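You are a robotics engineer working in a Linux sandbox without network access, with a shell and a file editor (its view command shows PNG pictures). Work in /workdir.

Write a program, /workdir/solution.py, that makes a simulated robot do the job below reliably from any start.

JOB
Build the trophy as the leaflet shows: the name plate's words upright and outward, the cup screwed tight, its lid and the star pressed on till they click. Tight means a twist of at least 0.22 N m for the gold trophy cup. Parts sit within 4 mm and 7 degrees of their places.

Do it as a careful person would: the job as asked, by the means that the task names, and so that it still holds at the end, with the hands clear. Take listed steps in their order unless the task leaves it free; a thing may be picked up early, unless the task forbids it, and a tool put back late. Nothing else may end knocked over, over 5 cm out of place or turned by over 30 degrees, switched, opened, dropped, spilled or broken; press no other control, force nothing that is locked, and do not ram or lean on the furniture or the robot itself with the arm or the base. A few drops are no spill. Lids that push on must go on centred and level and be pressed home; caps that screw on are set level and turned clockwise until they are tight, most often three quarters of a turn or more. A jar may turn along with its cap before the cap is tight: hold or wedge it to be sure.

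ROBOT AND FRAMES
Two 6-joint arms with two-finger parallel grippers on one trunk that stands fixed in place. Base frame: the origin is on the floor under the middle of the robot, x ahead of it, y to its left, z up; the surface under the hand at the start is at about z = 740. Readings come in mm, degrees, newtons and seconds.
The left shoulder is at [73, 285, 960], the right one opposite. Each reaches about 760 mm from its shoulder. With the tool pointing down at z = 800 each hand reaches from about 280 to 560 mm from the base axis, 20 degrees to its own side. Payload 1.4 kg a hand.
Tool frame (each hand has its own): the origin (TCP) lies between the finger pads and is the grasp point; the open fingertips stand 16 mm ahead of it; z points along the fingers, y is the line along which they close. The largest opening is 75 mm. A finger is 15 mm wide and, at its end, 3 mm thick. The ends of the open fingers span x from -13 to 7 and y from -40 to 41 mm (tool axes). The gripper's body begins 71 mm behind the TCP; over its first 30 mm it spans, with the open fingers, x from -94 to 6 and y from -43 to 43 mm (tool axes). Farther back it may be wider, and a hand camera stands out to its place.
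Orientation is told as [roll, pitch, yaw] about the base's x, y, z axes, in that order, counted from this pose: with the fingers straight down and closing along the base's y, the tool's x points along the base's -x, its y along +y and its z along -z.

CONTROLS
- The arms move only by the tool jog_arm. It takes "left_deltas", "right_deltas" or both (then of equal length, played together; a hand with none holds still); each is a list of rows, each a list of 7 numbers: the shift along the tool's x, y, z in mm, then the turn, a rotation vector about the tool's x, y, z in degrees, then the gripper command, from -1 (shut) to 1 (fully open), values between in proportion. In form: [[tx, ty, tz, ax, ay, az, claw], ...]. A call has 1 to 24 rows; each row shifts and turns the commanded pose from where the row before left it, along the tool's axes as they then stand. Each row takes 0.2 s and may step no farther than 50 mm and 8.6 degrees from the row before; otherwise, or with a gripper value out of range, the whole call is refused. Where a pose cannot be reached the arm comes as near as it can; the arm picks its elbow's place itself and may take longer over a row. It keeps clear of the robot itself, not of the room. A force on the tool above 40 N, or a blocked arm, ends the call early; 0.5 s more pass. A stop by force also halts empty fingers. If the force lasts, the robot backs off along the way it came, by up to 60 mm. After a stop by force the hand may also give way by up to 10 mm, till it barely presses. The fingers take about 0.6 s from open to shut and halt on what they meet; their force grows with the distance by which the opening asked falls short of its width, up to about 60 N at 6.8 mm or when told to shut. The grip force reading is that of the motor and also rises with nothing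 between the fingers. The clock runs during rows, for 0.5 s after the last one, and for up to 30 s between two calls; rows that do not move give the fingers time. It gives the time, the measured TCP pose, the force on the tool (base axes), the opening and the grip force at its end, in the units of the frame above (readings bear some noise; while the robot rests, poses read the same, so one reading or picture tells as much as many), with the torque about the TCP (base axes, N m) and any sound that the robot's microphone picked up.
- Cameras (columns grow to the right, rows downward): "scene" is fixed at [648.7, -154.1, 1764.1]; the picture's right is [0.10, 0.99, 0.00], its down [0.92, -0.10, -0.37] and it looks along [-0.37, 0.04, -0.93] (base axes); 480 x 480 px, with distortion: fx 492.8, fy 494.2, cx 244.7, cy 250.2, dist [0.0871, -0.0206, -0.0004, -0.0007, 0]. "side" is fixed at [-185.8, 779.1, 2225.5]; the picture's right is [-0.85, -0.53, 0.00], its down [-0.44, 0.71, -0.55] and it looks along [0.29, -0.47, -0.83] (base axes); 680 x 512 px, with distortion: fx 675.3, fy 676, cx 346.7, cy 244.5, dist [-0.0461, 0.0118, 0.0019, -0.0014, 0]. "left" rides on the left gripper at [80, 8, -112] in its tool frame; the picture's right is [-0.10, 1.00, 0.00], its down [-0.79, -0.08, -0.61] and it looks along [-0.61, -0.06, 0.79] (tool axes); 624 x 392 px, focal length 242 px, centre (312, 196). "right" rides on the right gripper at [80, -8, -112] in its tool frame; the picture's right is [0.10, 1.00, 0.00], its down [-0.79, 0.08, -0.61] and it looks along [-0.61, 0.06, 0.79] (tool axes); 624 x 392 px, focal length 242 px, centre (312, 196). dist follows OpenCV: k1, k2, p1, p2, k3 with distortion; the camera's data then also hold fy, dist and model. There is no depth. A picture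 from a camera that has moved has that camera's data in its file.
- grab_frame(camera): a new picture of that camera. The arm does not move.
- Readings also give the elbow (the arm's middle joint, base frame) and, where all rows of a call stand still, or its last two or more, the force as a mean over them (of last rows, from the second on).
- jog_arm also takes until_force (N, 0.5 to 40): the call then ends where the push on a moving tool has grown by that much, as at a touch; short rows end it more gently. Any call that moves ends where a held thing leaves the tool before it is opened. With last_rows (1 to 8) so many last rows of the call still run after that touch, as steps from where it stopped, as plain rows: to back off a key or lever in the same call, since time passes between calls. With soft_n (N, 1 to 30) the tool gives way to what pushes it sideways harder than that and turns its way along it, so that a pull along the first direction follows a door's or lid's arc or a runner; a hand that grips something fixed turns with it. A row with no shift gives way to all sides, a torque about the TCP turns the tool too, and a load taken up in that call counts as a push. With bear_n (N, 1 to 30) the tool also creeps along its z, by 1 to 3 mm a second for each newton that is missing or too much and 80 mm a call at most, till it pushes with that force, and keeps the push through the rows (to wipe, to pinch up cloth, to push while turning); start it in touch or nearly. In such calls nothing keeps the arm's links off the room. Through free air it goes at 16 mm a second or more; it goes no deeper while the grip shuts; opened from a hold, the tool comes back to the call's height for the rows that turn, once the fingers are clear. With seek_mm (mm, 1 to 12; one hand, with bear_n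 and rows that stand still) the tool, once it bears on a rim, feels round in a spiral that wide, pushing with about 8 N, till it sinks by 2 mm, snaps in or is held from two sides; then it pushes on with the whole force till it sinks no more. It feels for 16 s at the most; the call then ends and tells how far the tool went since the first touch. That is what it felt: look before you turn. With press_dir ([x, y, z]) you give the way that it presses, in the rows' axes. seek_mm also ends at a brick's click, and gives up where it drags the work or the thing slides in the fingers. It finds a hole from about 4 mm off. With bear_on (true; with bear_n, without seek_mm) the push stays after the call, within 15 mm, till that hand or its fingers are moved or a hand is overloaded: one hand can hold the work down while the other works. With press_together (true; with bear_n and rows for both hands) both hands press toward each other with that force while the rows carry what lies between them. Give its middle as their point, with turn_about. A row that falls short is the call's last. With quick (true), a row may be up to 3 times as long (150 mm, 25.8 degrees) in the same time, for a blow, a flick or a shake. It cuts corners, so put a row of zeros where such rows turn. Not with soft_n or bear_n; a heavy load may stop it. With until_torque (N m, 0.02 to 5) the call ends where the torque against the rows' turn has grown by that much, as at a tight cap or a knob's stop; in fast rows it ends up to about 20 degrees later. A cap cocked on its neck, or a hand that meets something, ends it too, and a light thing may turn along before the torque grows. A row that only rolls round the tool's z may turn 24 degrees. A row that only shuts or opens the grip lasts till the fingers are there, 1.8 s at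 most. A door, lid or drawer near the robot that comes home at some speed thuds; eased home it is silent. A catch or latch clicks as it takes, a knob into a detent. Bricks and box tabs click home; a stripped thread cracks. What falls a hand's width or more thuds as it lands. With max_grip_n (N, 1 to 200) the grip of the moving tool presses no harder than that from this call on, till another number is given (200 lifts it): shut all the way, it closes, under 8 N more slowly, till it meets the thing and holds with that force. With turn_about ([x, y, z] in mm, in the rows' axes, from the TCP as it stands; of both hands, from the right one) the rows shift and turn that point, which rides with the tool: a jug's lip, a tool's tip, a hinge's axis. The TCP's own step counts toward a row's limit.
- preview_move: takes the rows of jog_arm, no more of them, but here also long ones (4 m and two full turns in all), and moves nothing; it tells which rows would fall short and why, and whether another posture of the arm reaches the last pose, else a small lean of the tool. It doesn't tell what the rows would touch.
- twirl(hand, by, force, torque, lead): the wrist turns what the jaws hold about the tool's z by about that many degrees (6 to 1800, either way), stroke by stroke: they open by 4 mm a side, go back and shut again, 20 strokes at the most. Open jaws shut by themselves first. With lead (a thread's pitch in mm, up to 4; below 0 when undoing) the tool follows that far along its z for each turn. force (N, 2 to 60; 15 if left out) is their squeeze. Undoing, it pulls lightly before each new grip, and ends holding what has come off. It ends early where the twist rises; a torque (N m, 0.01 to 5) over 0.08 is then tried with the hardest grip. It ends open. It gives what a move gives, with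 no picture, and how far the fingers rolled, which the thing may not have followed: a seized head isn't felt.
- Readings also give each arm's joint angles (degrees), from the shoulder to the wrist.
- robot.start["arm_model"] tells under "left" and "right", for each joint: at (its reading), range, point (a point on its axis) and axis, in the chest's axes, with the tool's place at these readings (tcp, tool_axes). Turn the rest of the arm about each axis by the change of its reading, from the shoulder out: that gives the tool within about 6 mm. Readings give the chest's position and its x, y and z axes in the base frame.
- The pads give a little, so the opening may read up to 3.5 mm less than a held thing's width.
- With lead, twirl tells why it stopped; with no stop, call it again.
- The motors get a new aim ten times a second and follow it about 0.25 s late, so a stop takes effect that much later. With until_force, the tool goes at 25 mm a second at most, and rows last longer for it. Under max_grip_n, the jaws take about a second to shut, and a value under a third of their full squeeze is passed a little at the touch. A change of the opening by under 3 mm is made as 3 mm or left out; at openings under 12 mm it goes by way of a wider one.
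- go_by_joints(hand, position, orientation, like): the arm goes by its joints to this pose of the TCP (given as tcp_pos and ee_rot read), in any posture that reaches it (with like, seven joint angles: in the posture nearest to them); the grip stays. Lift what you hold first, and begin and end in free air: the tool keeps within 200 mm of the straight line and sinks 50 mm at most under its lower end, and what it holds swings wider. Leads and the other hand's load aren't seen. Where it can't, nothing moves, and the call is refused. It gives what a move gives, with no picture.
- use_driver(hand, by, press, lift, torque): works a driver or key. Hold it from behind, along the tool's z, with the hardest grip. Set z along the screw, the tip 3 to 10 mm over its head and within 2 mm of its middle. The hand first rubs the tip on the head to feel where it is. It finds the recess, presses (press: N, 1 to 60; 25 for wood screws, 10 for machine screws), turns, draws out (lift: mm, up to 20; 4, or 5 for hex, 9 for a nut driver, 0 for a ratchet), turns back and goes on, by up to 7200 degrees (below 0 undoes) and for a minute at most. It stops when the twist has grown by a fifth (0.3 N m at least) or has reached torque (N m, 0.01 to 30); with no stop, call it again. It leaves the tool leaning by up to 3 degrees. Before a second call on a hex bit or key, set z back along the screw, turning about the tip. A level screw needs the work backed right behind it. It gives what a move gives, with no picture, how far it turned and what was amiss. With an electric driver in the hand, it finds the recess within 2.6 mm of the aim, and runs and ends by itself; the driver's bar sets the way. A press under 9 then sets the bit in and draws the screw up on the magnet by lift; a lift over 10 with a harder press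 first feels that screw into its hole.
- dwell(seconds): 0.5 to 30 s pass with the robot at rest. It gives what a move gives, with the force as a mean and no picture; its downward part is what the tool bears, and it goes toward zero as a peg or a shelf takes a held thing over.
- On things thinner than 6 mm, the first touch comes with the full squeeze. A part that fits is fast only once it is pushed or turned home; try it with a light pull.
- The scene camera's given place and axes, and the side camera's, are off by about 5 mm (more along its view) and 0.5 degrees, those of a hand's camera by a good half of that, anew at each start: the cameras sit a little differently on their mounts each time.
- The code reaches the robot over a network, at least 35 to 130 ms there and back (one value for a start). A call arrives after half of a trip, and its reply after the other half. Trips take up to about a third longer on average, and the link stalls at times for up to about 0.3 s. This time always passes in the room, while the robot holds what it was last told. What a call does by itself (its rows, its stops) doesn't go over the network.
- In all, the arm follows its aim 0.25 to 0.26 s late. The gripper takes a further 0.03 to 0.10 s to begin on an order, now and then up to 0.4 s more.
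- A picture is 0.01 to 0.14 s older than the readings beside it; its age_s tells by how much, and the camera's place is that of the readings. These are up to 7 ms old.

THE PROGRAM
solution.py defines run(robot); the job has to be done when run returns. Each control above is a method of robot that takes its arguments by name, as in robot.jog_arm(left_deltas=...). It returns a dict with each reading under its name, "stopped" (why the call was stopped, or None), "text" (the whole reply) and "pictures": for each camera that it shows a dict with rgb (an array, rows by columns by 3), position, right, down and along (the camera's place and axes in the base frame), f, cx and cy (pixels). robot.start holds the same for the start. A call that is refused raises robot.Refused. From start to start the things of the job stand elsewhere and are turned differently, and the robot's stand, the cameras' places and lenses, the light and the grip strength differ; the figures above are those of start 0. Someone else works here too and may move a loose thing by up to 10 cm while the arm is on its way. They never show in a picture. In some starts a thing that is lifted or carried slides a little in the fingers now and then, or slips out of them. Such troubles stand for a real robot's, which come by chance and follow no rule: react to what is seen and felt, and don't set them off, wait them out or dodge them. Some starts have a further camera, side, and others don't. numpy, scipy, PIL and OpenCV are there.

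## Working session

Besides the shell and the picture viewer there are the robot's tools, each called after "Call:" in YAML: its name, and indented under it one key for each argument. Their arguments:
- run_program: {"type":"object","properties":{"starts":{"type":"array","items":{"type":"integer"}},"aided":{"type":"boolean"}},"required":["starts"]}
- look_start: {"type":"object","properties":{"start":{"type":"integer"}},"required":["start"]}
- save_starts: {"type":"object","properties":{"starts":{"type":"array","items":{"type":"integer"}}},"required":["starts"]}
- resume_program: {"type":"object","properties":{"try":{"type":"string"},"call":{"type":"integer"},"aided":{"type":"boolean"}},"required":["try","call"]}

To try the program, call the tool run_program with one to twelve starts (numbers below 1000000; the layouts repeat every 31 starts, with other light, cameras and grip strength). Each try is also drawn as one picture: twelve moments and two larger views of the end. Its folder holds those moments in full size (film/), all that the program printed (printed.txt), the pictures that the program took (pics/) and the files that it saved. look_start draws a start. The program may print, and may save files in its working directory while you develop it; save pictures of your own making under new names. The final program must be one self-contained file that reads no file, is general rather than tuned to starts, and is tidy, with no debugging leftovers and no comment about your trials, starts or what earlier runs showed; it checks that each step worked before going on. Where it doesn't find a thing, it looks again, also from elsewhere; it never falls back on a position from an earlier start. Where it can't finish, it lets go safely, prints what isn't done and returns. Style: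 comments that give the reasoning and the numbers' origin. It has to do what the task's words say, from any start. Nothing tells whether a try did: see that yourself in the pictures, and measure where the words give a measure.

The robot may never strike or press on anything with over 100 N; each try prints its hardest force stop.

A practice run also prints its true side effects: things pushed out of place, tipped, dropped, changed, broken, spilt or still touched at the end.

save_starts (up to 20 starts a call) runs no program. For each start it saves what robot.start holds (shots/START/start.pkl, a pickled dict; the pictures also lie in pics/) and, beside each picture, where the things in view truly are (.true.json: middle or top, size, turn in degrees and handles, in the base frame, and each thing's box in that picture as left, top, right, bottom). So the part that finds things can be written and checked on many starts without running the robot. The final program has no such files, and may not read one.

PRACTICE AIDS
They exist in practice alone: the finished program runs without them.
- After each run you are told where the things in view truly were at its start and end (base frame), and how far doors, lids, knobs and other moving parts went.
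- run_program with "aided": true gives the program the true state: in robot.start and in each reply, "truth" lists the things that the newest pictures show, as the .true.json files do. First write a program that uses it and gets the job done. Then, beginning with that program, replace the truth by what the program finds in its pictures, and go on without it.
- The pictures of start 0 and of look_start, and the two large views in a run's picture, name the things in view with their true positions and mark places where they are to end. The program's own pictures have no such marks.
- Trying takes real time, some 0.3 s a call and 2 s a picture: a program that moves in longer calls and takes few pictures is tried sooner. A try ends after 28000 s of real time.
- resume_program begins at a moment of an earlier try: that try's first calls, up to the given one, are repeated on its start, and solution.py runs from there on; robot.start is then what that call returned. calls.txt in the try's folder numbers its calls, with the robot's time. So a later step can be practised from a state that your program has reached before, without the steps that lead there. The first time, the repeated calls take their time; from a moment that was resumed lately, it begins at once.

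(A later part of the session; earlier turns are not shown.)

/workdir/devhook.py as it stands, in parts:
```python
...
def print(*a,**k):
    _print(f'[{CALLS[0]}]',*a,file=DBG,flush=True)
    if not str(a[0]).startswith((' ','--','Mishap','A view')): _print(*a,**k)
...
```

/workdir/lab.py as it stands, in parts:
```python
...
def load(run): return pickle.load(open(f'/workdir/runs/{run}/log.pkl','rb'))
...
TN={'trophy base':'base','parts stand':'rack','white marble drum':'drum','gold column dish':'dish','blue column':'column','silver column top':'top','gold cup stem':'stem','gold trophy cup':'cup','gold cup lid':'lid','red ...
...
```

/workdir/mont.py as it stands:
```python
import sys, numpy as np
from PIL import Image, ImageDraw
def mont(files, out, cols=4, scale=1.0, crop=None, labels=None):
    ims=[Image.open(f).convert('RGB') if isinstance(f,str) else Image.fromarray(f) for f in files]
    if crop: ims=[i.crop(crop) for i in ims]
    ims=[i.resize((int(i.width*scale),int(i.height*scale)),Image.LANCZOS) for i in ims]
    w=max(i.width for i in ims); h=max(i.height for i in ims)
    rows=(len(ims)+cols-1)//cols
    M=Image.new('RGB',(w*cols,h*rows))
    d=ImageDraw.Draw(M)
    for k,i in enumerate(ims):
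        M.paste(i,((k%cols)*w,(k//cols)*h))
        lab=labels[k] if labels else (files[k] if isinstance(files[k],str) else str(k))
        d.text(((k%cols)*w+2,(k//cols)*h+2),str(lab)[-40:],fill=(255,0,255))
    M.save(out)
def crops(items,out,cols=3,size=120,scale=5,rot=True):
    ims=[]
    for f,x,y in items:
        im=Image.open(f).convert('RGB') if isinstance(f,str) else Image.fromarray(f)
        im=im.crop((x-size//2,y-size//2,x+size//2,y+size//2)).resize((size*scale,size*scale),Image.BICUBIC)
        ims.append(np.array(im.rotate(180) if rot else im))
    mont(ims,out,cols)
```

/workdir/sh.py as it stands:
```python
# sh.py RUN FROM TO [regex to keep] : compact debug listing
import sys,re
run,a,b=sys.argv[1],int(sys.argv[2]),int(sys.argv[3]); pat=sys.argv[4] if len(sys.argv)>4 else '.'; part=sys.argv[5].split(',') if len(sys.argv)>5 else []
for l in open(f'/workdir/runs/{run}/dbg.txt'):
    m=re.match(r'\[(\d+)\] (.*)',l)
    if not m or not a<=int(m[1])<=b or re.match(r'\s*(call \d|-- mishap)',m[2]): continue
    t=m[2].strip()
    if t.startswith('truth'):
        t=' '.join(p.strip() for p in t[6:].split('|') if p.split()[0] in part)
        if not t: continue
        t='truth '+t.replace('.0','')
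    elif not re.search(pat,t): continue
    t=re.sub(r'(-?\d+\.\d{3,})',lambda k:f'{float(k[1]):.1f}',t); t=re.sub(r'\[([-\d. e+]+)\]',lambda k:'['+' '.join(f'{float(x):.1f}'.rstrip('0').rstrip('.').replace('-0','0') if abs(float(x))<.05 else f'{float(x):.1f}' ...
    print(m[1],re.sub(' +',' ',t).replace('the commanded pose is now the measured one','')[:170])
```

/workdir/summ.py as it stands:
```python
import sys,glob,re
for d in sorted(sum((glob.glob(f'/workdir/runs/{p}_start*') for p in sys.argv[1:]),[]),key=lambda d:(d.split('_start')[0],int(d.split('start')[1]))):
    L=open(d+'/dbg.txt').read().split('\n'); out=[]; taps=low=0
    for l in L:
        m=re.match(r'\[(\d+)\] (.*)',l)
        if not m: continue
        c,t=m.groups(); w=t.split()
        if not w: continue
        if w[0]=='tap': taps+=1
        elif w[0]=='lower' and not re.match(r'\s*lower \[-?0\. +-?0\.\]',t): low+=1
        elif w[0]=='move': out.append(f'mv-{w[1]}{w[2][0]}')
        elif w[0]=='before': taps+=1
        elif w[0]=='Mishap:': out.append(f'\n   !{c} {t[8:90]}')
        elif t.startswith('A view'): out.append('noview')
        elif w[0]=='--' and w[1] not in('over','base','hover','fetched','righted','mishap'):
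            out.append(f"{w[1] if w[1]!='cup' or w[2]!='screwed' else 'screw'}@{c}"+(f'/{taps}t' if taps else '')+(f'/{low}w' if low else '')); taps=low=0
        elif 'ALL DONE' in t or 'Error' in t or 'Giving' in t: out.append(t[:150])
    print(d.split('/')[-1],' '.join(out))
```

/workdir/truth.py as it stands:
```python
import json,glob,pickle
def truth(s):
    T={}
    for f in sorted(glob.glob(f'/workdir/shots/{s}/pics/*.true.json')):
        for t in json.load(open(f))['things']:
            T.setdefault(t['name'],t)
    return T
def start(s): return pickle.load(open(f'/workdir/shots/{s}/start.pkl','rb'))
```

Call:
run_program:
  starts: [17,26,21,25,7,9,12,13,15,16]
  aided: true

```text
start 17: the program ran to its end; ended at 1070 s after 624 calls; force stops 0; side effects: none; picture: runs/051_start17/film.png
truly, at the start (base frame, mm): trophy base middle [477.0, 128.0, 824.0], turned -156.0 degrees; silver name plate middle [653.0, 97.0, 763.0], turned -85.0 degrees; white marble drum middle [557.0, -145.0, 749.0], turned 118.0 degrees; gold column dish middle [647.0, -239.0, 746.0], turned -113.0 degrees; blue column middle [434.0, -69.0, 775.0], turned 155.0 degrees; silver column top middle [356.0, -50.0, 748.0], turned 136.0 degrees; gold cup stem middle [539.0, -72.0, 754.0], turned -162.0 degrees; gold trophy cup middle [343.0, -408.0, 769.0], turned 51.0 degrees; gold cup lid middle [440.0, -358.0, 755.0], turned 145.0 degrees; red star middle [323.0, 29.0, 746.0], turned -142.0 degrees; parts stand middle [656.0, 72.0, 747.0], turned -85.0 degrees
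truly, at the end (base frame, mm): trophy base middle [356.0, -182.0, 824.0], turned 110.0 degrees; silver name plate middle [397.0, -166.0, 764.0], turned 110.0 degrees; white marble drum middle [353.0, -183.0, 779.0], turned 19.0 degrees; gold column dish middle [353.0, -183.0, 794.0], turned 161.0 degrees; blue column middle [353.0, -182.0, 827.0], turned 40.0 degrees; silver column top middle [353.0, -183.0, 864.0], turned 6.0 degrees; gold cup stem middle [353.0, -183.0, 886.0], turned 75.0 degrees; gold trophy cup middle [353.0, -183.0, 929.0], turned -43.0 degrees; gold cup lid middle [353.0, -183.0, 967.0], turned 178.0 degrees; red star middle [353.0, -183.0, 999.0], turned -68.0 degrees
ALL DONE

start 26: the program ran to its end; ended at 902 s after 515 calls; force stops 0; side effects: none; picture: runs/051_start26/film.png
truly, at the start (base frame, mm): trophy base middle [504.0, 24.0, 824.0], turned 69.0 degrees; silver name plate middle [643.0, 153.0, 763.0], turned -86.0 degrees; white marble drum middle [627.0, -74.0, 749.0], turned 137.0 degrees; gold column dish middle [588.0, -285.0, 746.0], turned 134.0 degrees; blue column middle [458.0, 239.0, 775.0], turned 123.0 degrees; silver column top middle [497.0, -308.0, 748.0], turned -97.0 degrees; gold cup stem middle [420.0, 165.0, 754.0], turned 101.0 degrees; gold trophy cup middle [501.0, -166.0, 769.0], turned 90.0 degrees; gold cup lid middle [371.0, -176.0, 755.0], turned 12.0 degrees; red star middle [430.0, -86.0, 746.0], turned -98.0 degrees; parts stand middle [645.0, 128.0, 747.0], turned -86.0 degrees
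truly, at the end (base frame, mm): trophy base middle [371.0, -371.0, 824.0], turned 151.0 degrees; silver name plate middle [393.0, -332.0, 764.0], turned 151.0 degrees; white marble drum middle [370.0, -373.0, 779.0], turned 121.0 degrees; gold column dish middle [371.0, -373.0, 794.0], turned 120.0 degrees; blue column middle [578.0, 104.0, 760.0], turned 68.0 degrees; silver column top middle [497.0, -308.0, 748.0], turned -97.0 degrees; gold cup stem middle [420.0, 165.0, 754.0], turned 101.0 degrees; gold trophy cup middle [501.0, -166.0, 769.0], turned 90.0 degrees; gold cup lid middle [371.0, -176.0, 755.0], turned 12.0 degrees; red star middle [430.0, -86.0, 746.0], turned -98.0 degrees
experiment>attempt Trouble('too many mishaps')

start 21: the program ran to its end; ended at 1276 s after 729 calls; force stops 0; side effects: none; picture: runs/051_start21/film.png
truly, at the start (base frame, mm): trophy base middle [410.0, -79.0, 824.0], turned -96.0 degrees; silver name plate middle [623.0, 91.0, 763.0], turned -97.0 degrees; white marble drum middle [544.0, 210.0, 749.0], turned 159.0 degrees; gold column dish middle [548.0, -315.0, 746.0], turned -60.0 degrees; blue column middle [537.0, -49.0, 775.0], turned 159.0 degrees; silver column top middle [432.0, -342.0, 748.0], turned 148.0 degrees; gold cup stem middle [541.0, 39.0, 754.0], turned 3.0 degrees; gold trophy cup middle [598.0, -461.0, 769.0], turned 111.0 degrees; gold cup lid middle [497.0, -197.0, 755.0], turned -87.0 degrees; red star middle [636.0, -95.0, 746.0], turned -34.0 degrees; parts stand middle [621.0, 66.0, 747.0], turned -97.0 degrees
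truly, at the end (base frame, mm): trophy base middle [322.0, -271.0, 824.0], turned 96.0 degrees; silver name plate middle [367.0, -266.0, 764.0], turned 96.0 degrees; white marble drum middle [320.0, -272.0, 779.0], turned -29.0 degrees; gold column dish middle [320.0, -271.0, 794.0], turned 169.0 degrees; blue column middle [320.0, -271.0, 827.0], turned -3.0 degrees; silver column top middle [320.0, -272.0, 863.0], turned 13.0 degrees; gold cup stem middle [320.0, -272.0, 885.0], turned -167.0 degrees; gold trophy cup middle [320.0, -272.0, 928.0], turned 144.0 degrees; gold cup lid middle [320.0, -272.0, 966.0], turned -98.0 degrees; red star middle [320.0, -272.0, 998.0], turned -84.0 degrees
ALL DONE

start 25: the program ran to its end; ended at 1297 s after 766 calls; force stops 0; side effects: none; picture: runs/051_start25/film.png
truly, at the start (base frame, mm): trophy base middle [405.0, 18.0, 824.0], turned 56.0 degrees; silver name plate middle [599.0, 149.0, 763.0], turned -88.0 degrees; white marble drum middle [523.0, 87.0, 749.0], turned -87.0 degrees; gold column dish middle [414.0, -143.0, 746.0], turned -51.0 degrees; blue column middle [473.0, 342.0, 775.0], turned -118.0 degrees; silver column top middle [503.0, -221.0, 748.0], turned 16.0 degrees; gold cup stem middle [399.0, 211.0, 754.0], turned 32.0 degrees; gold trophy cup middle [573.0, -99.0, 769.0], turned 56.0 degrees; gold cup lid middle [614.0, -351.0, 755.0], turned 50.0 degrees; red star middle [343.0, 313.0, 746.0], turned -8.0 degrees; parts stand middle [601.0, 125.0, 747.0], turned -88.0 degrees
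truly, at the end (base frame, mm): trophy base middle [368.0, -295.0, 824.0], turned 98.0 degrees; silver name plate middle [412.0, -288.0, 764.0], turned 98.0 degrees; white marble drum middle [366.0, -295.0, 779.0], turned 113.0 degrees; gold column dish middle [366.0, -295.0, 794.0], turned -164.0 degrees; blue column middle [367.0, -295.0, 827.0], turned 33.0 degrees; silver column top middle [366.0, -296.0, 863.0], turned -90.0 degrees; gold cup stem middle [366.0, -296.0, 885.0], turned -161.0 degrees; gold trophy cup middle [365.0, -296.0, 928.0], turned 97.0 degrees; gold cup lid middle [365.0, -296.0, 966.0], turned 59.0 degrees; red star middle [365.0, -296.0, 998.0], turned -82.0 degrees
ALL DONE

start 7: the program ran to its end; ended at 1773 s after 929 calls; force stops 0; side effects: none; picture: runs/051_start7/film.png
truly, at the start (base frame, mm): trophy base middle [500.0, -76.0, 824.0], turned -135.0 degrees; silver name plate middle [705.0, 24.0, 763.0], turned -120.0 degrees; white marble drum middle [520.0, 194.0, 749.0], turned -67.0 degrees; gold column dish middle [486.0, -213.0, 746.0], turned 164.0 degrees; blue column middle [610.0, -115.0, 775.0], turned -48.0 degrees; silver column top middle [354.0, -416.0, 748.0], turned -174.0 degrees; gold cup stem middle [430.0, -153.0, 754.0], turned 48.0 degrees; gold trophy cup middle [554.0, 47.0, 769.0], turned -149.0 degrees; gold cup lid middle [344.0, 4.0, 755.0], turned 115.0 degrees; red star middle [375.0, -92.0, 746.0], turned -45.0 degrees
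truly, at the end (base frame, mm): trophy base middle [285.0, -101.0, 824.0], turned 129.0 degrees; silver name plate middle [320.0, -74.0, 764.0], turned 129.0 degrees; white marble drum middle [283.0, -103.0, 779.0], turned -149.0 degrees; gold column dish middle [282.0, -103.0, 794.0], turned 125.0 degrees; blue column middle [283.0, -103.0, 827.0], turned -87.0 degrees; silver column top middle [282.0, -103.0, 864.0], turned 160.0 degrees; gold cup stem middle [282.0, -103.0, 885.0], turned -15.0 degrees; gold trophy cup middle [283.0, -103.0, 928.0], turned -68.0 degrees; gold cup lid middle [283.0, -103.0, 966.0], turned 140.0 degrees; red star middle [259.0, -210.0, 746.0], turned 162.0 degrees; ribbon spool middle [382.0, -693.0, 754.0], turned -128.0 degrees
experiment>attempt Trouble('too many mishaps')

start 9: the program ran to its end; ended at 1210 s after 684 calls; force stops 0; side effects: none; picture: runs/051_start9/film.png
truly, at the start (base frame, mm): trophy base middle [412.0, 34.0, 824.0], turned 174.0 degrees; silver name plate middle [661.0, 16.0, 763.0], turned -73.0 degrees; white marble drum middle [446.0, -225.0, 749.0], turned 159.0 degrees; gold column dish middle [562.0, -49.0, 746.0], turned -163.0 degrees; blue column middle [575.0, 187.0, 775.0], turned -39.0 degrees; silver column top middle [565.0, -454.0, 748.0], turned -41.0 degrees; gold cup stem middle [465.0, -87.0, 754.0], turned 45.0 degrees; gold trophy cup middle [576.0, -311.0, 769.0], turned 152.0 degrees; gold cup lid middle [664.0, -156.0, 755.0], turned 167.0 degrees; red star middle [498.0, 219.0, 746.0], turned -85.0 degrees; parts stand middle [669.0, -8.0, 747.0], turned -73.0 degrees
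truly, at the end (base frame, mm): trophy base middle [389.0, -387.0, 824.0], turned 81.0 degrees; silver name plate middle [432.0, -393.0, 764.0], turned 81.0 degrees; white marble drum middle [387.0, -387.0, 779.0], turned -45.0 degrees; gold column dish middle [387.0, -387.0, 794.0], turned -23.0 degrees; blue column middle [387.0, -387.0, 827.0], turned 59.0 degrees; silver column top middle [386.0, -386.0, 864.0], turned 145.0 degrees; gold cup stem middle [387.0, -387.0, 886.0], turned -175.0 degrees; gold trophy cup middle [387.0, -387.0, 929.0], turned -80.0 degrees; gold cup lid middle [387.0, -387.0, 967.0], turned 147.0 degrees; red star middle [387.0, -387.0, 999.0], turned -100.0 degrees
ALL DONE

start 12: the program ran to its end; ended at 354 s after 206 calls; force stops 0; side effects: tr plate is still touched; picture: runs/051_start12/film.png
truly, at the start (base frame, mm): trophy base middle [529.0, -82.0, 824.0], turned 22.0 degrees; silver name plate middle [574.0, 159.0, 763.0], turned -75.0 degrees; white marble drum middle [326.0, 222.0, 749.0], turned -86.0 degrees; gold column dish middle [443.0, 43.0, 746.0], turned -104.0 degrees; blue column middle [536.0, 362.0, 775.0], turned 158.0 degrees; silver column top middle [401.0, -125.0, 748.0], turned -68.0 degrees; gold cup stem middle [329.0, -21.0, 754.0], turned 33.0 degrees; gold trophy cup middle [471.0, -226.0, 769.0], turned 165.0 degrees; gold cup lid middle [286.0, -260.0, 755.0], turned 143.0 degrees; red star middle [381.0, 326.0, 746.0], turned 140.0 degrees; parts stand middle [581.0, 135.0, 747.0], turned -75.0 degrees; leaflet middle [741.0, -61.0, 873.0], turned -91.0 degrees
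truly, at the end (base frame, mm): trophy base middle [243.0, -123.0, 824.0], turned 180.0 degrees; silver name plate middle [307.0, 397.0, 1045.0], turned -67.0 degrees; white marble drum middle [326.0, 222.0, 749.0], turned -86.0 degrees; gold column dish middle [443.0, 43.0, 746.0], turned -104.0 degrees; blue column middle [536.0, 362.0, 775.0], turned 158.0 degrees; silver column top middle [401.0, -125.0, 748.0], turned -68.0 degrees; gold cup stem middle [329.0, -21.0, 754.0], turned 33.0 degrees; gold trophy cup middle [471.0, -226.0, 769.0], turned 165.0 degrees; gold cup lid middle [286.0, -260.0, 755.0], turned 143.0 degrees; red star middle [381.0, 326.0, 746.0], turned 140.0 degrees
experiment>attempt Trouble('too many mishaps')

start 13: the program ran to its end; ended at 1470 s after 831 calls; force stops 1, the hardest at 40 N; side effects: none; picture: runs/051_start13/film.png
truly, at the start (base frame, mm): trophy base middle [587.0, 61.0, 824.0], turned -32.0 degrees; silver name plate middle [577.0, 260.0, 763.0], turned -88.0 degrees; white marble drum middle [483.0, 336.0, 749.0], turned 107.0 degrees; gold column dish middle [548.0, -61.0, 746.0], turned 89.0 degrees; blue column middle [475.0, 133.0, 775.0], turned 23.0 degrees; silver column top middle [560.0, -187.0, 748.0], turned -173.0 degrees; gold cup stem middle [351.0, 108.0, 754.0], turned 27.0 degrees; gold trophy cup middle [388.0, -242.0, 769.0], turned 19.0 degrees; gold cup lid middle [572.0, -286.0, 755.0], turned -120.0 degrees; red star middle [677.0, 272.0, 746.0], turned -20.0 degrees
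truly, at the end (base frame, mm): trophy base middle [437.0, -482.0, 824.0], turned -80.0 degrees; silver name plate middle [393.0, -491.0, 764.0], turned -80.0 degrees; white marble drum middle [440.0, -482.0, 779.0], turned 115.0 degrees; gold column dish middle [439.0, -482.0, 794.0], turned 153.0 degrees; blue column middle [439.0, -482.0, 827.0], turned 33.0 degrees; silver column top middle [440.0, -482.0, 863.0], turned -110.0 degrees; gold cup stem middle [440.0, -482.0, 885.0], turned 61.0 degrees; gold trophy cup middle [439.0, -482.0, 928.0], turned -122.0 degrees; gold cup lid middle [572.0, -286.0, 755.0], turned -120.0 degrees; red star middle [677.0, 272.0, 746.0], turned -20.0 degrees; parts stand middle [577.0, 235.0, 747.0], turned -88.0 degrees
experiment>attempt Trouble('too many mishaps')

start 15: the program ran to its end; ended at 565 s after 359 calls; force stops 0; side effects: tr crown is still touched; picture: runs/051_start15/film.png
truly, at the start (base frame, mm): trophy base middle [409.0, -252.0, 824.0], turned 159.0 degrees; silver name plate middle [551.0, 11.0, 763.0], turned -107.0 degrees; white marble drum middle [505.0, 168.0, 749.0], turned -26.0 degrees; gold column dish middle [397.0, -392.0, 746.0], turned 169.0 degrees; blue column middle [418.0, -41.0, 775.0], turned 162.0 degrees; silver column top middle [687.0, -446.0, 748.0], turned 174.0 degrees; gold cup stem middle [427.0, 174.0, 754.0], turned -158.0 degrees; gold trophy cup middle [549.0, -441.0, 769.0], turned -178.0 degrees; gold cup lid middle [634.0, -197.0, 755.0], turned -80.0 degrees; red star middle [539.0, -316.0, 746.0], turned 157.0 degrees; parts stand middle [544.0, -13.0, 747.0], turned -107.0 degrees
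truly, at the end (base frame, mm): trophy base middle [340.0, -140.0, 824.0], turned -150.0 degrees; silver name plate middle [318.0, -102.0, 764.0], turned -150.0 degrees; white marble drum middle [341.0, -142.0, 779.0], turned -89.0 degrees; gold column dish middle [341.0, -142.0, 794.0], turned -151.0 degrees; blue column middle [340.0, -143.0, 827.0], turned 177.0 degrees; silver column top middle [310.0, -409.0, 1055.0], turned -177.0 degrees; gold cup stem middle [427.0, 174.0, 754.0], turned -158.0 degrees; gold trophy cup middle [549.0, -441.0, 769.0], turned -178.0 degrees; gold cup lid middle [634.0, -197.0, 755.0], turned -80.0 degrees; red star middle [539.0, -316.0, 746.0], turned 157.0 degrees
experiment>attempt Trouble('too many mishaps')

start 16: the program ran to its end; ended at 1370 s after 786 calls; force stops 0; side effects: none; picture: runs/051_start16/film.png
truly, at the start (base frame, mm): trophy base middle [575.0, 62.0, 824.0], turned 148.0 degrees; silver name plate middle [407.0, 200.0, 763.0], turned -46.0 degrees; white marble drum middle [521.0, -100.0, 749.0], turned 31.0 degrees; gold column dish middle [586.0, -242.0, 746.0], turned -36.0 degrees; blue column middle [327.0, -6.0, 775.0], turned 137.0 degrees; silver column top middle [706.0, -102.0, 748.0], turned -116.0 degrees; gold cup stem middle [430.0, -69.0, 754.0], turned 152.0 degrees; gold trophy cup middle [450.0, -191.0, 769.0], turned 48.0 degrees; gold cup lid middle [484.0, -5.0, 755.0], turned -157.0 degrees; red star middle [275.0, 55.0, 746.0], turned -30.0 degrees; parts stand middle [424.0, 182.0, 747.0], turned -46.0 degrees
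truly, at the end (base frame, mm): trophy base middle [274.0, 177.0, 824.0], turned -118.0 degrees; silver name plate middle [234.0, 198.0, 764.0], turned -118.0 degrees; white marble drum middle [276.0, 176.0, 779.0], turned -57.0 degrees; gold column dish middle [277.0, 176.0, 794.0], turned -97.0 degrees; blue column middle [277.0, 177.0, 827.0], turned 44.0 degrees; silver column top middle [277.0, 176.0, 864.0], turned 178.0 degrees; gold cup stem middle [277.0, 176.0, 885.0], turned 54.0 degrees; gold trophy cup middle [276.0, 176.0, 928.0], turned 163.0 degrees; gold cup lid middle [276.0, 176.0, 967.0], turned -155.0 degrees; red star middle [276.0, 176.0, 998.0], turned -121.0 degrees; stock carton middle [382.0, 622.0, 785.0], turned -52.0 degrees; parts stand middle [422.0, 182.0, 747.0], turned -46.0 degrees
ALL DONE
```

```bash
cd /workdir && python summ.py 051
```

```text
051_start7 kit@55 mv-baser 
   !69 the right arm stopped: stopped in row 11 (right hand): the held thing left the too mv-baser 
   !109 the right arm stopped: stopped in row 11 (right hand): the held thing left the too mv-baser name@191/1t mv-druml drum@247/2t dish@284/2t column@317/3t 
   !332 the right arm stopped: stopped in row 20 (right hand): the held thing left the too top@388/2t stem@422/2t mv-cupl cup@478/4t screw@635 lid@695/2t mv-starr 
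   !705 there is no clear way for the right arm. mv-starr 
   !738 there is no clear way for the right arm. mv-starr 
   !768 there is no clear way for the right arm. mv-starr 
   !798 there is no clear way for the right arm. mv-starr 
   !828 there is no clear way for the right arm. mv-starr 
   !858 there is no clear way for the right arm. mv-starr 
   !888 there is no clear way for the right arm. mv-starr 
   !918 there is no clear way for the right arm.
051_start9 kit@55 mv-basel name@106/1t mv-baser drum@165/3t dish@205/2t mv-columnl column@261/3t top@307/6t stem@344/3t cup@374/2t screw@515 mv-lidr lid@608/2t met@638 star@676/2t ALL DONE
051_start12 kit@55 mv-baser 
   !111 the plate has shifted in the fingers. 
   !128 there is no way to bring the plate to its holder. 
   !140 there is no way to bring the plate to its holder. 
   !152 there is no way to bring the plate to its holder. 
   !164 there is no way to bring the plate to its holder. 
   !176 there is no way to bring the plate to its holder. 
   !188 there is no way to bring the plate to its holder. 
   !200 there is no way to bring the plate to its holder. 
   !202 there is no way to move the plate.
051_start13 kit@55 mv-basel 
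   !93 the base is not where it was. name@125/1t mv-baser mv-druml drum@206/2t dish@241/2t mv-columnl column@321/10t top@359/2t stem@395/2t cup@429/3t 
   !576 the base is not where it was. noview noview screw@714 
   !719 the cup is out of reach for turning. 
   !733 the cup is out of reach for turning. 
   !748 the cup is out of reach for turning. 
   !763 the cup is out of reach for turning. 
   !778 the cup is out of reach for turning. 
   !793 the cup is out of reach for turning. 
   !808 the cup is out of reach for turning. 
   !823 the cup is out of reach for turning.
051_start15 kit@55 mv-baser name@105/1t mv-druml drum@166/4t/3w dish@202/2t column@256/10t mv-topr 
   !272 the right arm cannot reach that far. 
   !291 there is no way to move the top. 
   !303 there is no way to move the top. 
   !313 there is no way to move the top. 
   !323 there is no way to move the top. 
   !333 there is no way to move the top. 
   !343 there is no way to move the top. 
   !353 there is no way to move the top. 
   !358 there is no way to move the top.
051_start16 kit@55 mv-basel mv-basel name@133/1t mv-druml drum@203/2t/4w mv-dishr dish@265/2t column@308/4t mv-topr top@369/2t stem@403/2t mv-cupr cup@455/2t screw@611 lid@679/2t mv-starl met@733 star@778/4t ALL DONE
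051_start17 kit@55 mv-basel name@107/1t drum@145/2t dish@186/2t column@220/3t top@270/6t stem@300/2t cup@333/3t screw@474 lid@545/2t met@576 star@616/3t ALL DONE
051_start21 kit@55 name@84/1t mv-baser mv-druml drum@196/11t dish@243/4t column@286/5t top@319/2t stem@353/2t cup@408/9t screw@566 lid@630/2t mv-starr met@681 star@721/3t ALL DONE
051_start25 kit@55 mv-basel 
   !70 the left arm stopped: stopped in row 24 (left hand): the held thing left the tool; mv-basel name@135/1t mv-baser mv-druml drum@217/2t dish@254/2t mv-columnl 
   !258 the column is not where it was. mv-columnl column@327/2t top@361/2t mv-steml stem@415/2t cup@452/4t screw@610 mv-lidr lid@693/2t met@721 star@758/2t ALL DONE
051_start26 kit@55 mv-baser mv-basel name@131/1t mv-baser mv-drumr 
   !190 the right arm stopped: stopped in row 6 (right hand): the held thing left the tool drum@247/2t dish@283/2t mv-columnl 
   !297 the left arm stopped: stopped in row 13 (left hand): the held thing left the tool; 
   !344 not to be found: column. 
   !386 not to be found: column. mv-columnl 
   !421 the column is not where it was. mv-columnl 
   !442 the column is not where it was. mv-columnl 
   !463 the column is not where it was. mv-columnl 
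   !484 the column is not where it was. mv-columnl 
   !505 the column is not where it was.
```

```bash
cd /workdir && python sh.py 051_start7 693 740 'Mishap|move|pass|heading|shut|hold|>' star,base | head; echo; python sh.py 051_start12 56 130 'Mishap|move|shut|hold|other|>|before|leant|corner|both|home' plate,base | head -50; echo; python sh.py 051_start15 256 305 'Mishap|move|shut|hold|other|>|sight top' top | head -30
```

```text
703 heading 129.0
704 truth base [285, -101, 824] y129 t0
704 move star right 0.6 [358.8 38.8 747.9] 135.0 105.5
705 Mishap: there is no clear way for the right arm.
705 fit_star>bring>pass_star>relay>lay>move>fetch>travel>route
706 truth base [285, -101, 824] y129 t0 star [259, -210, 746] y162 t95
736 heading 129.0
737 truth base [285, -101, 824] y129 t0
737 move star right 0.6 [358.8 38.8 747.9] 135.0 105.5
738 Mishap: there is no clear way for the right arm.

65 shut base 5.3 [0.9 0.3 3.6] [-0.1 -0.3 0.2]
67 hold base 0.47 [-2.1 0.3 8] [0 -0.4 0.1] 5.3
71 hold base 0.52 [-1.3 0.1 2.2] [-0.1 -0.3 0] 5.3
89 shut plate 60.8 [1.5 -1.5 0.3] [-0.1 -0.4 -0.1]
91 other 0.7 0.73 [0 -2.4 0] [1.5 0.5 -2.2]
91 hold plate 0.7 [-0.8 -0.6 1.1] [0.1 -0.2 -0.1] 60.8
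94 other 0.66 0.46 [0 -48.6 0.1] [-2.7 2.1 -1.4]
94 hold plate 0.66 [-0.4 -0.3 1.3] [0 -0.2 0] 60.8
98 other 0.68 0.69 [0 13.4 0] [-0.6 -0.4 1.4]
98 hold plate 0.68 [0.4 1.3 -0.5] [0 -0.1 0.1] 60.8
102 before [-2 -4.5 23.1]
103 leant [-0.7 -3.1 19.2] [-1 2 0.6]
104 corner [0.1 0.7 16.3] [2.7 -1 -1.4]
106 other 0.67 0.73 [0 12.3 0] [-0.5 -0.3 1.3]
106 hold plate 0.73 [4.6 -0.4 -4.1] [0 12.2 0] 60.8
111 other 0.64 0.71 [0.1 18.3 -0.2] [0.8 -0.8 -0.9]
111 hold plate 0.71 [7 -1 -11.9] [0.1 18.4 -0.1] 60.8
111 Mishap: the plate has shifted in the fingers.
112 truth base [243, -123, 824] y180 t0 plate [242, -73, 794] y-180 t12
128 Mishap: there is no way to bring the plate to its holder.
129 truth base [243, -123, 824] y180 t0 plate [308, 397, 1045] y-67 t14

256 move top right 3.4 [340 -580 740] -15.0 40.0
259 sight top 0.78 0.72 [-3 1 -2] [-0.1 0 0]
267 shut top 46.8 [-0.3 0.2 0.7] [0 0.3 -0.6]
269 hold top 0.6 [0 0.2 0.3] [0.1 0.4 -0.1] 46.8
272 other 0.53 0.65 [-0.1 32 0.1] [1.3 -1.3 0.1]
272 hold top 0.65 [3.8 -1.5 -3.8] [0 31.3 0] 46.8
272 Mishap: the right arm cannot reach that far.
272 thread>bring>relay>lay>move>set_down>settle>line
273 truth top [340, -582, 770] y159 t1
289 other 0.52 0.6 [0 -33.7 0] [-2.2 0.6 -0.2]
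289 hold top 0.6 [-4.7 1.2 5] [0 -31.8 -0.1] 46.8
291 other 0.56 0.78 [0 34 0] [-1.7 -0.7 5.1]
291 hold top 0.78 [1.3 -1 0.5] [0 34 0] 46.8
291 Mishap: there is no way to move the top.
291 thread>bring>relay>lay>move
292 truth top [425, -202, 950] y-137 t25
303 Mishap: there is no way to move the top.
303 thread>bring>relay>lay>move
304 truth top [311, -409, 1056] y-177 t14
```

```bash
cd /workdir && python sh.py 051_start13 545 722 'Mishap|move|A view|heading|>|stock|sight base' base,cup | head -40; grep -n "call 57[0-9]" runs/051_start13/dbg.txt | cut -c1-250; grep -n "passed its limit" runs/051_start13/dbg.txt | cut -c1-250; echo; python sh.py 051_start26 284 425 'Mishap|move|shut|hold|other|>|stock' column | head -40
```

```text
560 sight base 0.77 0.72 [0.5 -1.8 3.5] [0.1 0.2 -2]
576 sight base 0.23 0.21 [-3.4 3.7 0.5] [0.1 0.1 3.6]
576 sight base 0.39 0.43 [28.9 -7.8 -3.6] [0.1 -0.2 -1.9]
576 Mishap: the base is not where it was.
576 screw_cup>locate
577 truth base [412, -418, 833] y147 t10 cup [414, -403, 936] y-158 t10
587 sight base 0.33 0.32 [4.6 -6.5 0] [-0.1 0.1 3.2]
587 sight base 0.58 0.6 [33.2 -24.1 1.1] [-0.1 -0.1 3.4]
589 sight base 0.37 0.37 [-2.5 2.9 0] [0 0 -0.4]
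589 sight base 0.38 0.38 [-2.7 4.1 -0.1] [0 0 2.8]
589 stock ['base'] {}
592 sight base 0.43 0.0 [41 -30.8 3.2] [0 0 4.2]
592 sight base 0.43 0.0 [41 -30.8 3.2] [0 0 4.2]
594 sight base 0.15 0.29 [4 -18.4 1.1] [0 0 1.7]
594 sight base 0.15 0.29 [4 -18.4 1.1] [0 0 1.7]
596 sight base 0.32 0.27 [16 9.8 -2.6] [0 0 -4.6]
596 sight base 0.54 0.57 [40 -25.6 8] [0 0 4.6]
596 stock ['base'] {}
600 sight base 0.33 0.31 [6 -5.1 -0.1] [0 0 1.6]
600 sight base 0.7 0.72 [34.7 -23.1 2] [0.1 0 4.1]
603 A viewpoint is left out: the right arm stopped: stopped in row 7 (right hand): the force on the tool passed its limit at 40 N (the readings are from after the stop); .
605 sight base 0.0 0.0 [0 0 0] [0 0 0]
605 sight base 0.0 0.0 [0 0 0] [0 0 0]
605 stock ['base'] {}
608 sight base 0.78 0.69 [34 -19.8 2.2] [0 0 3.9]
608 sight base 0.79 0.69 [34 -19.9 2.2] [0 0 3.8]
610 sight base 0.19 0.0 [9.6 9.1 0] [0 0 2.4]
610 sight base 0.24 0.0 [-89 85.6 -3.6] [0 0 -6.3]
612 A viewpoint is left out: the left arm stopped: left hand out of reach, approached as far as the arm can.
614 sight base 0.8 0.7 [38.8 -22.2 6.3] [0 0.1 4.5]
614 sight base 0.8 0.7 [38.8 -22.3 6.3] [0 0.1 4.5]
614 stock ['base'] {'base': array([ 407.4, -438.4, 740. ])}
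619 sight base 0.79 0.73 [-1.8 1.9 3.8] [-0.1 0.2 0.5]
630 sight base 0.62 0.63 [7.6 -6.4 -1] [0.2 -0.2 -4.6]
642 sight base 0.73 0.69 [0.9 -6.7 -0.6] [0.1 0 -1]
654 sight base 0.64 0.64 [3.4 -6.8 -0.4] [0 -0.1 0.5]
665 sight base 0.66 0.64 [2.3 -7.2 -0.1] [-0.1 -0.2 0.3]
677 sight base 0.63 0.63 [5.3 -6.3 0.1] [0 -0.2 -1.2]
689 sight base 0.61 0.62 [3.5 -2.2 0.1] [0.1 -0.1 0.4]
701 sight base 0.63 0.62 [4.6 -6.1 0.3] [0.1 -0.2 -0.2]
280:[577] -- mishap call 577 clock 999.5 cpu 63
302:[602]    call 602 ['stopped in row 7 (right hand): the force on the tool passed its limit at 40 N (the readings are from after the stop); the commanded pose is now the measured one']
303:[603] A viewpoint is left out: the right arm stopped: stopped in row 7 (right hand): the force on the tool passed its limit at 40 N (the readings are from after the stop); the commanded pose is now the measured one.

293 shut column 38.3 [2.5 -0.2 1.6] [0 -0.3 0.1]
295 hold column 0.82 [0.8 0 -0.1] [0 0.1 0] 38.3
297 Mishap: the left arm stopped: stopped in row 13 (left hand): the held thing left the tool; .
297 thread>bring>relay>lay>move>set_down>travel>swing>_traced>follow>send
298 truth column [578, 104, 760] y68 t90
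313 stock ['column', 'stem'] {}
320 stock ['column'] {}
327 stock ['column'] {}
334 stock ['column'] {}
344 stock ['column'] {}
344 Mishap: not to be found: column.
344 recover>take_stock
345 truth column [578, 104, 760] y68 t90
355 stock ['column', 'stem'] {}
362 stock ['column'] {}
369 stock ['column'] {}
376 stock ['column'] {}
386 stock ['column'] {}
386 Mishap: not to be found: column.
386 recover>take_stock
387 truth column [578, 104, 760] y68 t90
397 stock ['column', 'stem'] {}
404 stock ['column'] {}
411 stock ['column'] {}
418 stock ['column'] {'column': array([556.6 , 107.18, 740. ])}
418 move column left 0.4 [320 0 740] -15.0 15.0
421 Mishap: the column is not where it was.
421 thread>bring>relay>lay>move>fetch>locate
422 truth column [578, 104, 760] y68 t90
```

View /workdir/runs/051_start13/film.png

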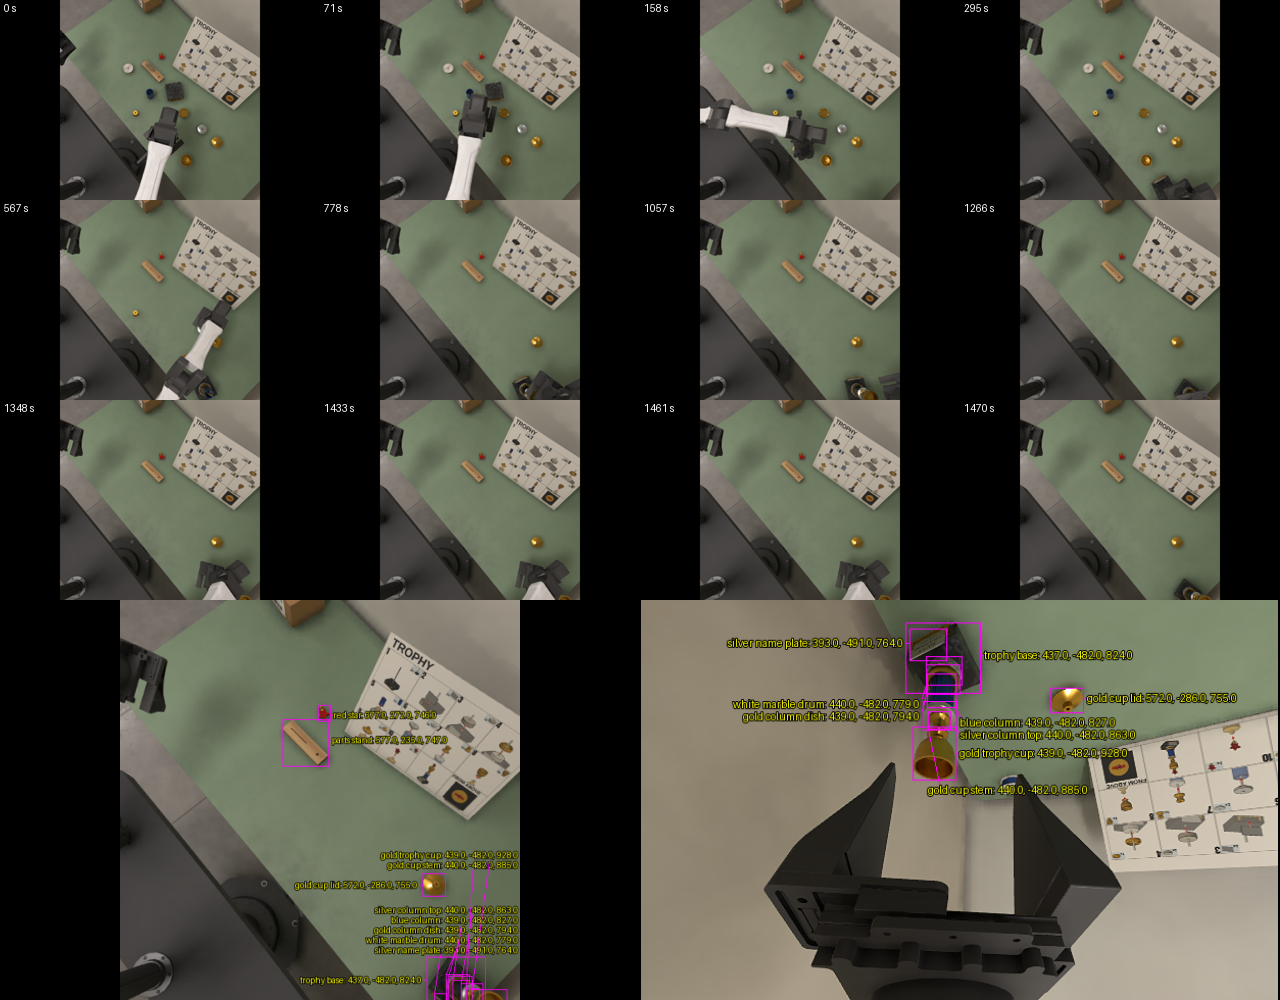

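```bash
cd /workdir && python sh.py 051_start13 429 577 'twist|sight base' | awk '{print}' | cut -c1-110 | tail -75; cat tmp/crop.py
```

```text
429 sight base 0.8 0.69 [0.2 -0.6 1.4] [-0.1 0.1 0.1]
432 sight base 0.79 0.72 [0.1 0.4 3.8] [0 0.3 -0.6]
438 twist 30 0.02 0.2 [-3.1 1.5 8.9] [0.4 0.2 -1.5]
439 twist 60 0.05 -0.0 [-2.7 1.3 9.7] [0.4 1.4 -1.8]
440 twist 90 0.09 0.0 [-0.1 2.7 9.8] [-0.3 2 -1.7]
441 twist 120 0.06 0.1 [0.6 1.1 9.2] [0.1 2 -2.1]
442 twist 150 0.05 -0.2 [3.1 1.3 10.8] [0.6 1.9 -2]
443 twist 180 0.03 0.1 [3.3 0.4 11] [1.1 1.4 -2]
448 sight base 0.81 0.73 [1.2 -1.6 3.6] [0 0.2 -0.8]
454 twist 210 0.09 0.1 [-1.9 1.3 8.6] [0.1 0.8 -1.6]
455 twist 240 0.02 -0.1 [-4.3 1.7 8.5] [-0.3 1.3 -1.6]
456 twist 270 0.03 -0.1 [-0.8 2.1 10.3] [-0.3 2.7 -1.7]
457 twist 300 0.04 0.0 [0.3 1.5 10.7] [-0.5 2.3 -1.7]
458 twist 330 0.0 0.0 [3.9 1.4 11.3] [-0.2 1.8 -1.6]
459 twist 360 0.02 -0.3 [2.6 0.5 10.6] [0.5 2 -1.8]
464 sight base 0.79 0.72 [0.3 -1.4 3.5] [0 0.3 -2.1]
470 twist 390 0.03 0.4 [-2.5 2 8.5] [-0.3 0.4 -1.4]
471 twist 420 0.08 0.2 [-1.6 1.9 9.8] [-0.5 1.4 -1.5]
472 twist 450 0.06 0.3 [-2 3.3 10] [-1 1.1 -1.4]
473 twist 480 -0.01 0.1 [2.3 2.1 9.9] [-0.9 1.9 -1.6]
474 twist 510 0.01 -0.1 [3.7 1.9 11.9] [0 1.9 -1.8]
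475 twist 540 0.0 0.1 [3.9 0.8 11.4] [0.9 2 -1.7]
480 sight base 0.77 0.72 [1.7 -1.6 3.6] [0 0.1 -2]
486 twist 570 0.01 0.8 [-1.5 1.5 9.3] [-0.3 -1.1 -0.9]
487 twist 600 0.03 0.4 [-2.8 2.4 8.4] [-0.4 0.3 -0.9]
488 twist 630 0.04 0.5 [-2.6 3.1 10] [-1.8 1.6 -1]
489 twist 660 0.01 0.1 [2 1.7 11.9] [-1.3 2 -0.9]
490 twist 690 0.05 0.2 [4.5 1.3 12.3] [-1 1.4 -0.9]
491 twist 720 0.04 0.2 [3.5 1.6 11.6] [-0.3 0.7 -0.9]
496 sight base 0.75 0.71 [2.4 -3.6 3.5] [0.1 0.1 -4.3]
502 twist 750 0.02 0.5 [-2.5 2 10.3] [0.8 0.6 -1.7]
503 twist 780 0.06 0.4 [-0.4 2.1 10] [0.9 0.6 -1.6]
504 twist 810 0.0 0.6 [-1.8 3.2 8.6] [0.2 1.1 -1.6]
505 twist 840 0.1 0.4 [1.2 2 11.9] [-0.7 0.9 -1.4]
506 twist 870 0.06 0.3 [4 1.6 12.6] [-0.4 -0.4 -1.4]
507 twist 900 0.02 0.6 [3.9 1.3 10.6] [-0.8 -0.9 -1.2]
512 sight base 0.76 0.71 [2.5 -1.4 3.4] [0.2 0.1 -3.5]
518 twist 930 0.01 0.9 [-3 1.5 8.8] [-0.4 -0.3 -1.9]
519 twist 960 0.06 0.6 [-1.9 1.2 8.2] [-0.9 0.7 -1.9]
520 twist 990 0.06 0.2 [-0.4 3.5 8.6] [-0.6 1.6 -1.9]
521 twist 1020 0.07 0.7 [2.1 1.7 12.4] [-1 0.7 -1.6]
522 twist 1050 0.08 0.6 [2.3 1.1 11.7] [-0.7 -0.1 -1.7]
523 twist 1080 0.05 0.3 [3.1 0.4 12.8] [-1.1 -0.2 -1.2]
528 sight base 0.75 0.71 [0.9 -2.4 3.6] [0.1 0.1 -3]
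534 twist 1110 0.02 0.6 [-2.5 1.6 8.9] [-0.9 -0.1 -1.6]
535 twist 1140 0.02 0.5 [-3 1.7 9.8] [-1.6 1.4 -1.9]
536 twist 1170 0.06 0.4 [-0.6 2.3 11.2] [-1.5 2.4 -1.9]
537 twist 1200 0.04 0.7 [1.9 2.3 10.6] [-1.7 2.2 -1.7]
538 twist 1230 0.05 0.7 [4.1 0.7 11.5] [-1.5 1.9 -1.9]
539 twist 1260 0.02 0.3 [3.6 1.5 11.4] [-0.3 1.4 -2.2]
544 sight base 0.77 0.72 [-0.1 -1.6 3.5] [0.1 0.2 -1.2]
550 twist 1290 0.07 0.9 [-2.2 0.9 10.4] [-0.9 -0.7 -1.8]
551 twist 1320 0.1 0.9 [-1.2 1 16.9] [-2.2 1.3 -3]
552 twist 1350 0.05 0.5 [-2 1.4 15.1] [-2.5 2.3 -2.9]
553 twist 1380 0.0 0.6 [2.8 1.6 16.1] [-1.8 3.5 -3]
554 twist 1410 0.04 0.5 [3.2 1.8 17.1] [-0.7 3.4 -3.2]
555 twist 1440 0.04 0.6 [4.1 1.2 15.4] [0.8 2 -3.5]
560 sight base 0.77 0.72 [0.5 -1.8 3.5] [0.1 0.2 -2]
566 twist 1470 0.1 1.1 [-3.1 0.3 15.4] [1.1 -1.1 -2]
567 twist 1500 0.1 1.2 [-2.4 3.4 15.3] [-0.1 0.4 -2.4]
568 twist 1530 0.11 1.4 [-1.6 3 14.7] [1.7 2 -3.1]
569 twist 1560 0.14 1.5 [0.8 2.8 15.8] [1.9 2.2 -3.2]
570 twist 1590 0.14 2.4 [0.6 0.8 16.4] [3.6 -8.2 -3.6]
571 twist 1620 0.16 1.8 [3.3 -2.4 18.7] [0.1 -14.8 -2.6]
576 sight base 0.23 0.21 [-3.4 3.7 0.5] [0.1 0.1 3.6]
576 sight base 0.39 0.43 [28.9 -7.8 -3.6] [0.1 -0.2 -1.9]
exec(open('/workdir/lab.py').read())
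# crop.py RUN HALF SCALE CALL... : crops round the fingertips (or @name), noted poses overlaid after a fresh fit
run=sys.argv[1]; half,scale=int(sys.argv[2]),int(sys.argv[3]); calls=[int(c) for c in sys.argv[4:] if c[0]!='@']; focus=[c[1:] for c in sys.argv[4:] if c[0]=='@']
b,D=saved(run); ims=[]; H=hands(D)
for k,e in enumerate(H):
    if e['call'] in calls:
        v=lview(b,e); b.built=e['built']; nx=H[min(k+1,len(H)-1)]
        items=[(b.model(n),T) for n,T in e['poses'].items()]
        if e['held']: items.append((b.model(e['held']),v.tool@e['hold']))
        uv=v.pixels(carry(e['poses'][focus[0]],[0,0,15.]) if focus else carry(v.tool,[0,0,25.]))
        ims.append(overlay(v,items,scale,(uv[0],uv[1],half)))
n=max(1500//(2*half*scale),1); ims+=[0*ims[0]]*(-len(ims)%n if len(ims)>n else 0)
from PIL import Image
Image.fromarray(np.vstack([np.hstack(ims[i:i+n]) for i in range(0,len(ims),n)])).save('/workdir/tmp/o.png')
```

```bash
cd /workdir && python sh.py 051_start13 615 716 'twist' | cut -c1-110; cat > tmp/w14.py <<'E'
import sys; sys.path.insert(0,'/workdir')
from lab import *
D=load(sys.argv[1])
for e in D['log']:
    if int(sys.argv[2])<=e['call']<=int(sys.argv[3]):
        T={TN.get(t['name']):t for t in e['g'].get('truth',[])}
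        print(e['call'],e['cam'],' | '.join(f"{n} {T[n]['centre']} y{T[n]['yaw']:.0f} t{T[n].get('tilt')}" for n in sys.argv[4:] if n in T).replace('.0',''))
E
python tmp/w14.py 051_start13 425 720 base cup
```

```text
624 twist 30 0.27 2.1 [-2.8 0 10.5] [0.2 0.3 -1.3]
625 twist 60 0.26 2.2 [-1.6 0 11.6] [4.3 0.5 -2]
626 twist 90 0.46 3.8 [1 -1.1 13.4] [3.8 -4.3 -2.2]
636 twist 120 0.31 3.4 [-0.5 -2.5 11.6] [3.2 -4.2 -2.7]
637 twist 150 0.37 3.5 [0.1 -1 11] [2.4 -2.7 -2.6]
638 twist 180 0.47 3.9 [2.8 -2 14.5] [1.5 -4.2 -2.5]
648 twist 210 0.32 3.1 [0.8 0.1 10.7] [4.6 0.6 -2]
649 twist 240 0.38 3.2 [-0.1 -0.4 11.2] [3 -1.7 -1.9]
650 twist 270 0.42 3.9 [0.3 -0.7 14] [1.6 -3.6 -2]
659 twist 300 0.36 3.1 [-1.3 -0.2 10] [6.3 0.3 -2]
660 twist 330 0.33 3.2 [-1 0.4 9.6] [2.8 -2.8 -1.8]
661 twist 360 0.36 3.7 [1.9 -1.3 15.6] [0.6 -4 -2.3]
671 twist 390 0.36 2.6 [0.4 0.7 12.5] [7.2 2.2 -2.4]
672 twist 420 0.42 3.4 [-1.3 -0.2 9.8] [5.2 -1.5 -2.4]
673 twist 450 0.49 3.6 [0.2 -0.3 11.1] [2.9 -3.5 -2.6]
683 twist 480 0.35 3.1 [0.2 0.7 9.9] [2.6 2.2 -2.8]
684 twist 510 0.46 3.1 [-1.3 1.1 9.8] [1.6 0.3 -3]
685 twist 540 0.48 3.3 [-2.7 2.5 8.8] [0.9 -0.2 -3.1]
695 twist 570 0.65 4.2 [-2 1.4 16] [5.6 0.8 -3.3]
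696 twist 600 0.61 4.2 [-3.8 0 16] [3.4 -2.4 -3.5]
697 twist 630 0.75 5.0 [-0.1 -0.2 17.2] [2.1 -4.2 -3.2]
707 twist 660 0.6 4.3 [-2.4 2.8 15.9] [5.3 1.4 -4.2]
708 twist 690 0.67 4.3 [-3 1.8 14.9] [4.7 -0.4 -4.1]
709 twist 720 0.68 4.7 [-1.5 1.6 16.3] [2 -2.7 -4.3]
429 right base [368, -393, 824] y165 t0 | cup [367, -396, 933] y-10 t0
432 right base [368, -393, 824] y165 t0 | cup [367, -396, 933] y-10 t0
448 right base [368, -395, 824] y163 t0 | cup [368, -397, 932] y172 t0
464 right base [369, -396, 824] y162 t0 | cup [368, -399, 932] y-9 t0
480 right base [370, -398, 824] y160 t0 | cup [369, -400, 931] y173 t0
496 right base [373, -401, 824] y156 t0 | cup [372, -404, 931] y-6 t0
512 right base [375, -404, 824] y152 t0 | cup [374, -406, 930] y174 t0
528 right base [376, -405, 824] y149 t0 | cup [375, -408, 930] y-7 t0
544 right base [377, -407, 824] y148 t0 | cup [375, -409, 929] y172 t0
560 right base [377, -409, 824] y146 t0 | cup [376, -412, 929] y-7 t0
576 right base [411, -418, 833] y146 t10 | cup [414, -403, 936] y-159 t10
577 scene base [412, -418, 833] y147 t10 | cup [414, -403, 936] y-158 t10
587 right base [412, -433, 824] y149 t0 | cup [410, -435, 928] y-155 t0
589 right base [412, -433, 824] y149 t0 | cup [410, -435, 928] y-155 t0
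592 left base [412, -433, 824] y149 t0 | cup [410, -435, 928] y-155 t0
594 left base [412, -433, 824] y149 t0 | cup [410, -435, 928] y-155 t0
596 left base [412, -433, 824] y149 t0 | cup [410, -435, 928] y-155 t0
600 right base [412, -433, 824] y149 t0 | cup [410, -435, 928] y-155 t0
605 right base [412, -433, 824] y149 t0 | cup [410, -435, 928] y-155 t0
608 left base [412, -433, 824] y149 t0 | cup [410, -435, 928] y-155 t0
610 left base [412, -433, 824] y149 t0 | cup [410, -435, 928] y-155 t0
614 left base [412, -433, 824] y149 t0 | cup [410, -435, 928] y-155 t0
619 right base [412, -433, 824] y149 t0 | cup [410, -435, 928] y-155 t0
630 right base [418, -441, 824] y129 t0 | cup [416, -443, 928] y119 t0
642 right base [420, -451, 824] y55 t0 | cup [418, -449, 928] y32 t0
654 right base [419, -458, 824] y-25 t0 | cup [420, -455, 928] y-54 t0
665 right base [420, -462, 824] y-106 t0 | cup [422, -463, 928] y-141 t0
677 right base [428, -466, 824] y173 t0 | cup [428, -469, 928] y132 t0
689 right base [434, -472, 824] y91 t0 | cup [432, -472, 928] y50 t0
701 right base [436, -481, 824] y5 t0 | cup [436, -478, 928] y-36 t0
716 right base [437, -482, 824] y-80 t0 | cup [439, -482, 928] y-122 t0
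718 right base [437, -482, 824] y-80 t0 | cup [439, -482, 928] y-122 t0
719 scene base [437, -482, 824] y-80 t0 | cup [439, -482, 928] y-122 t0
720 scene base [437, -482, 824] y-80 t0 | cup [439, -482, 928] y-122 t0
```

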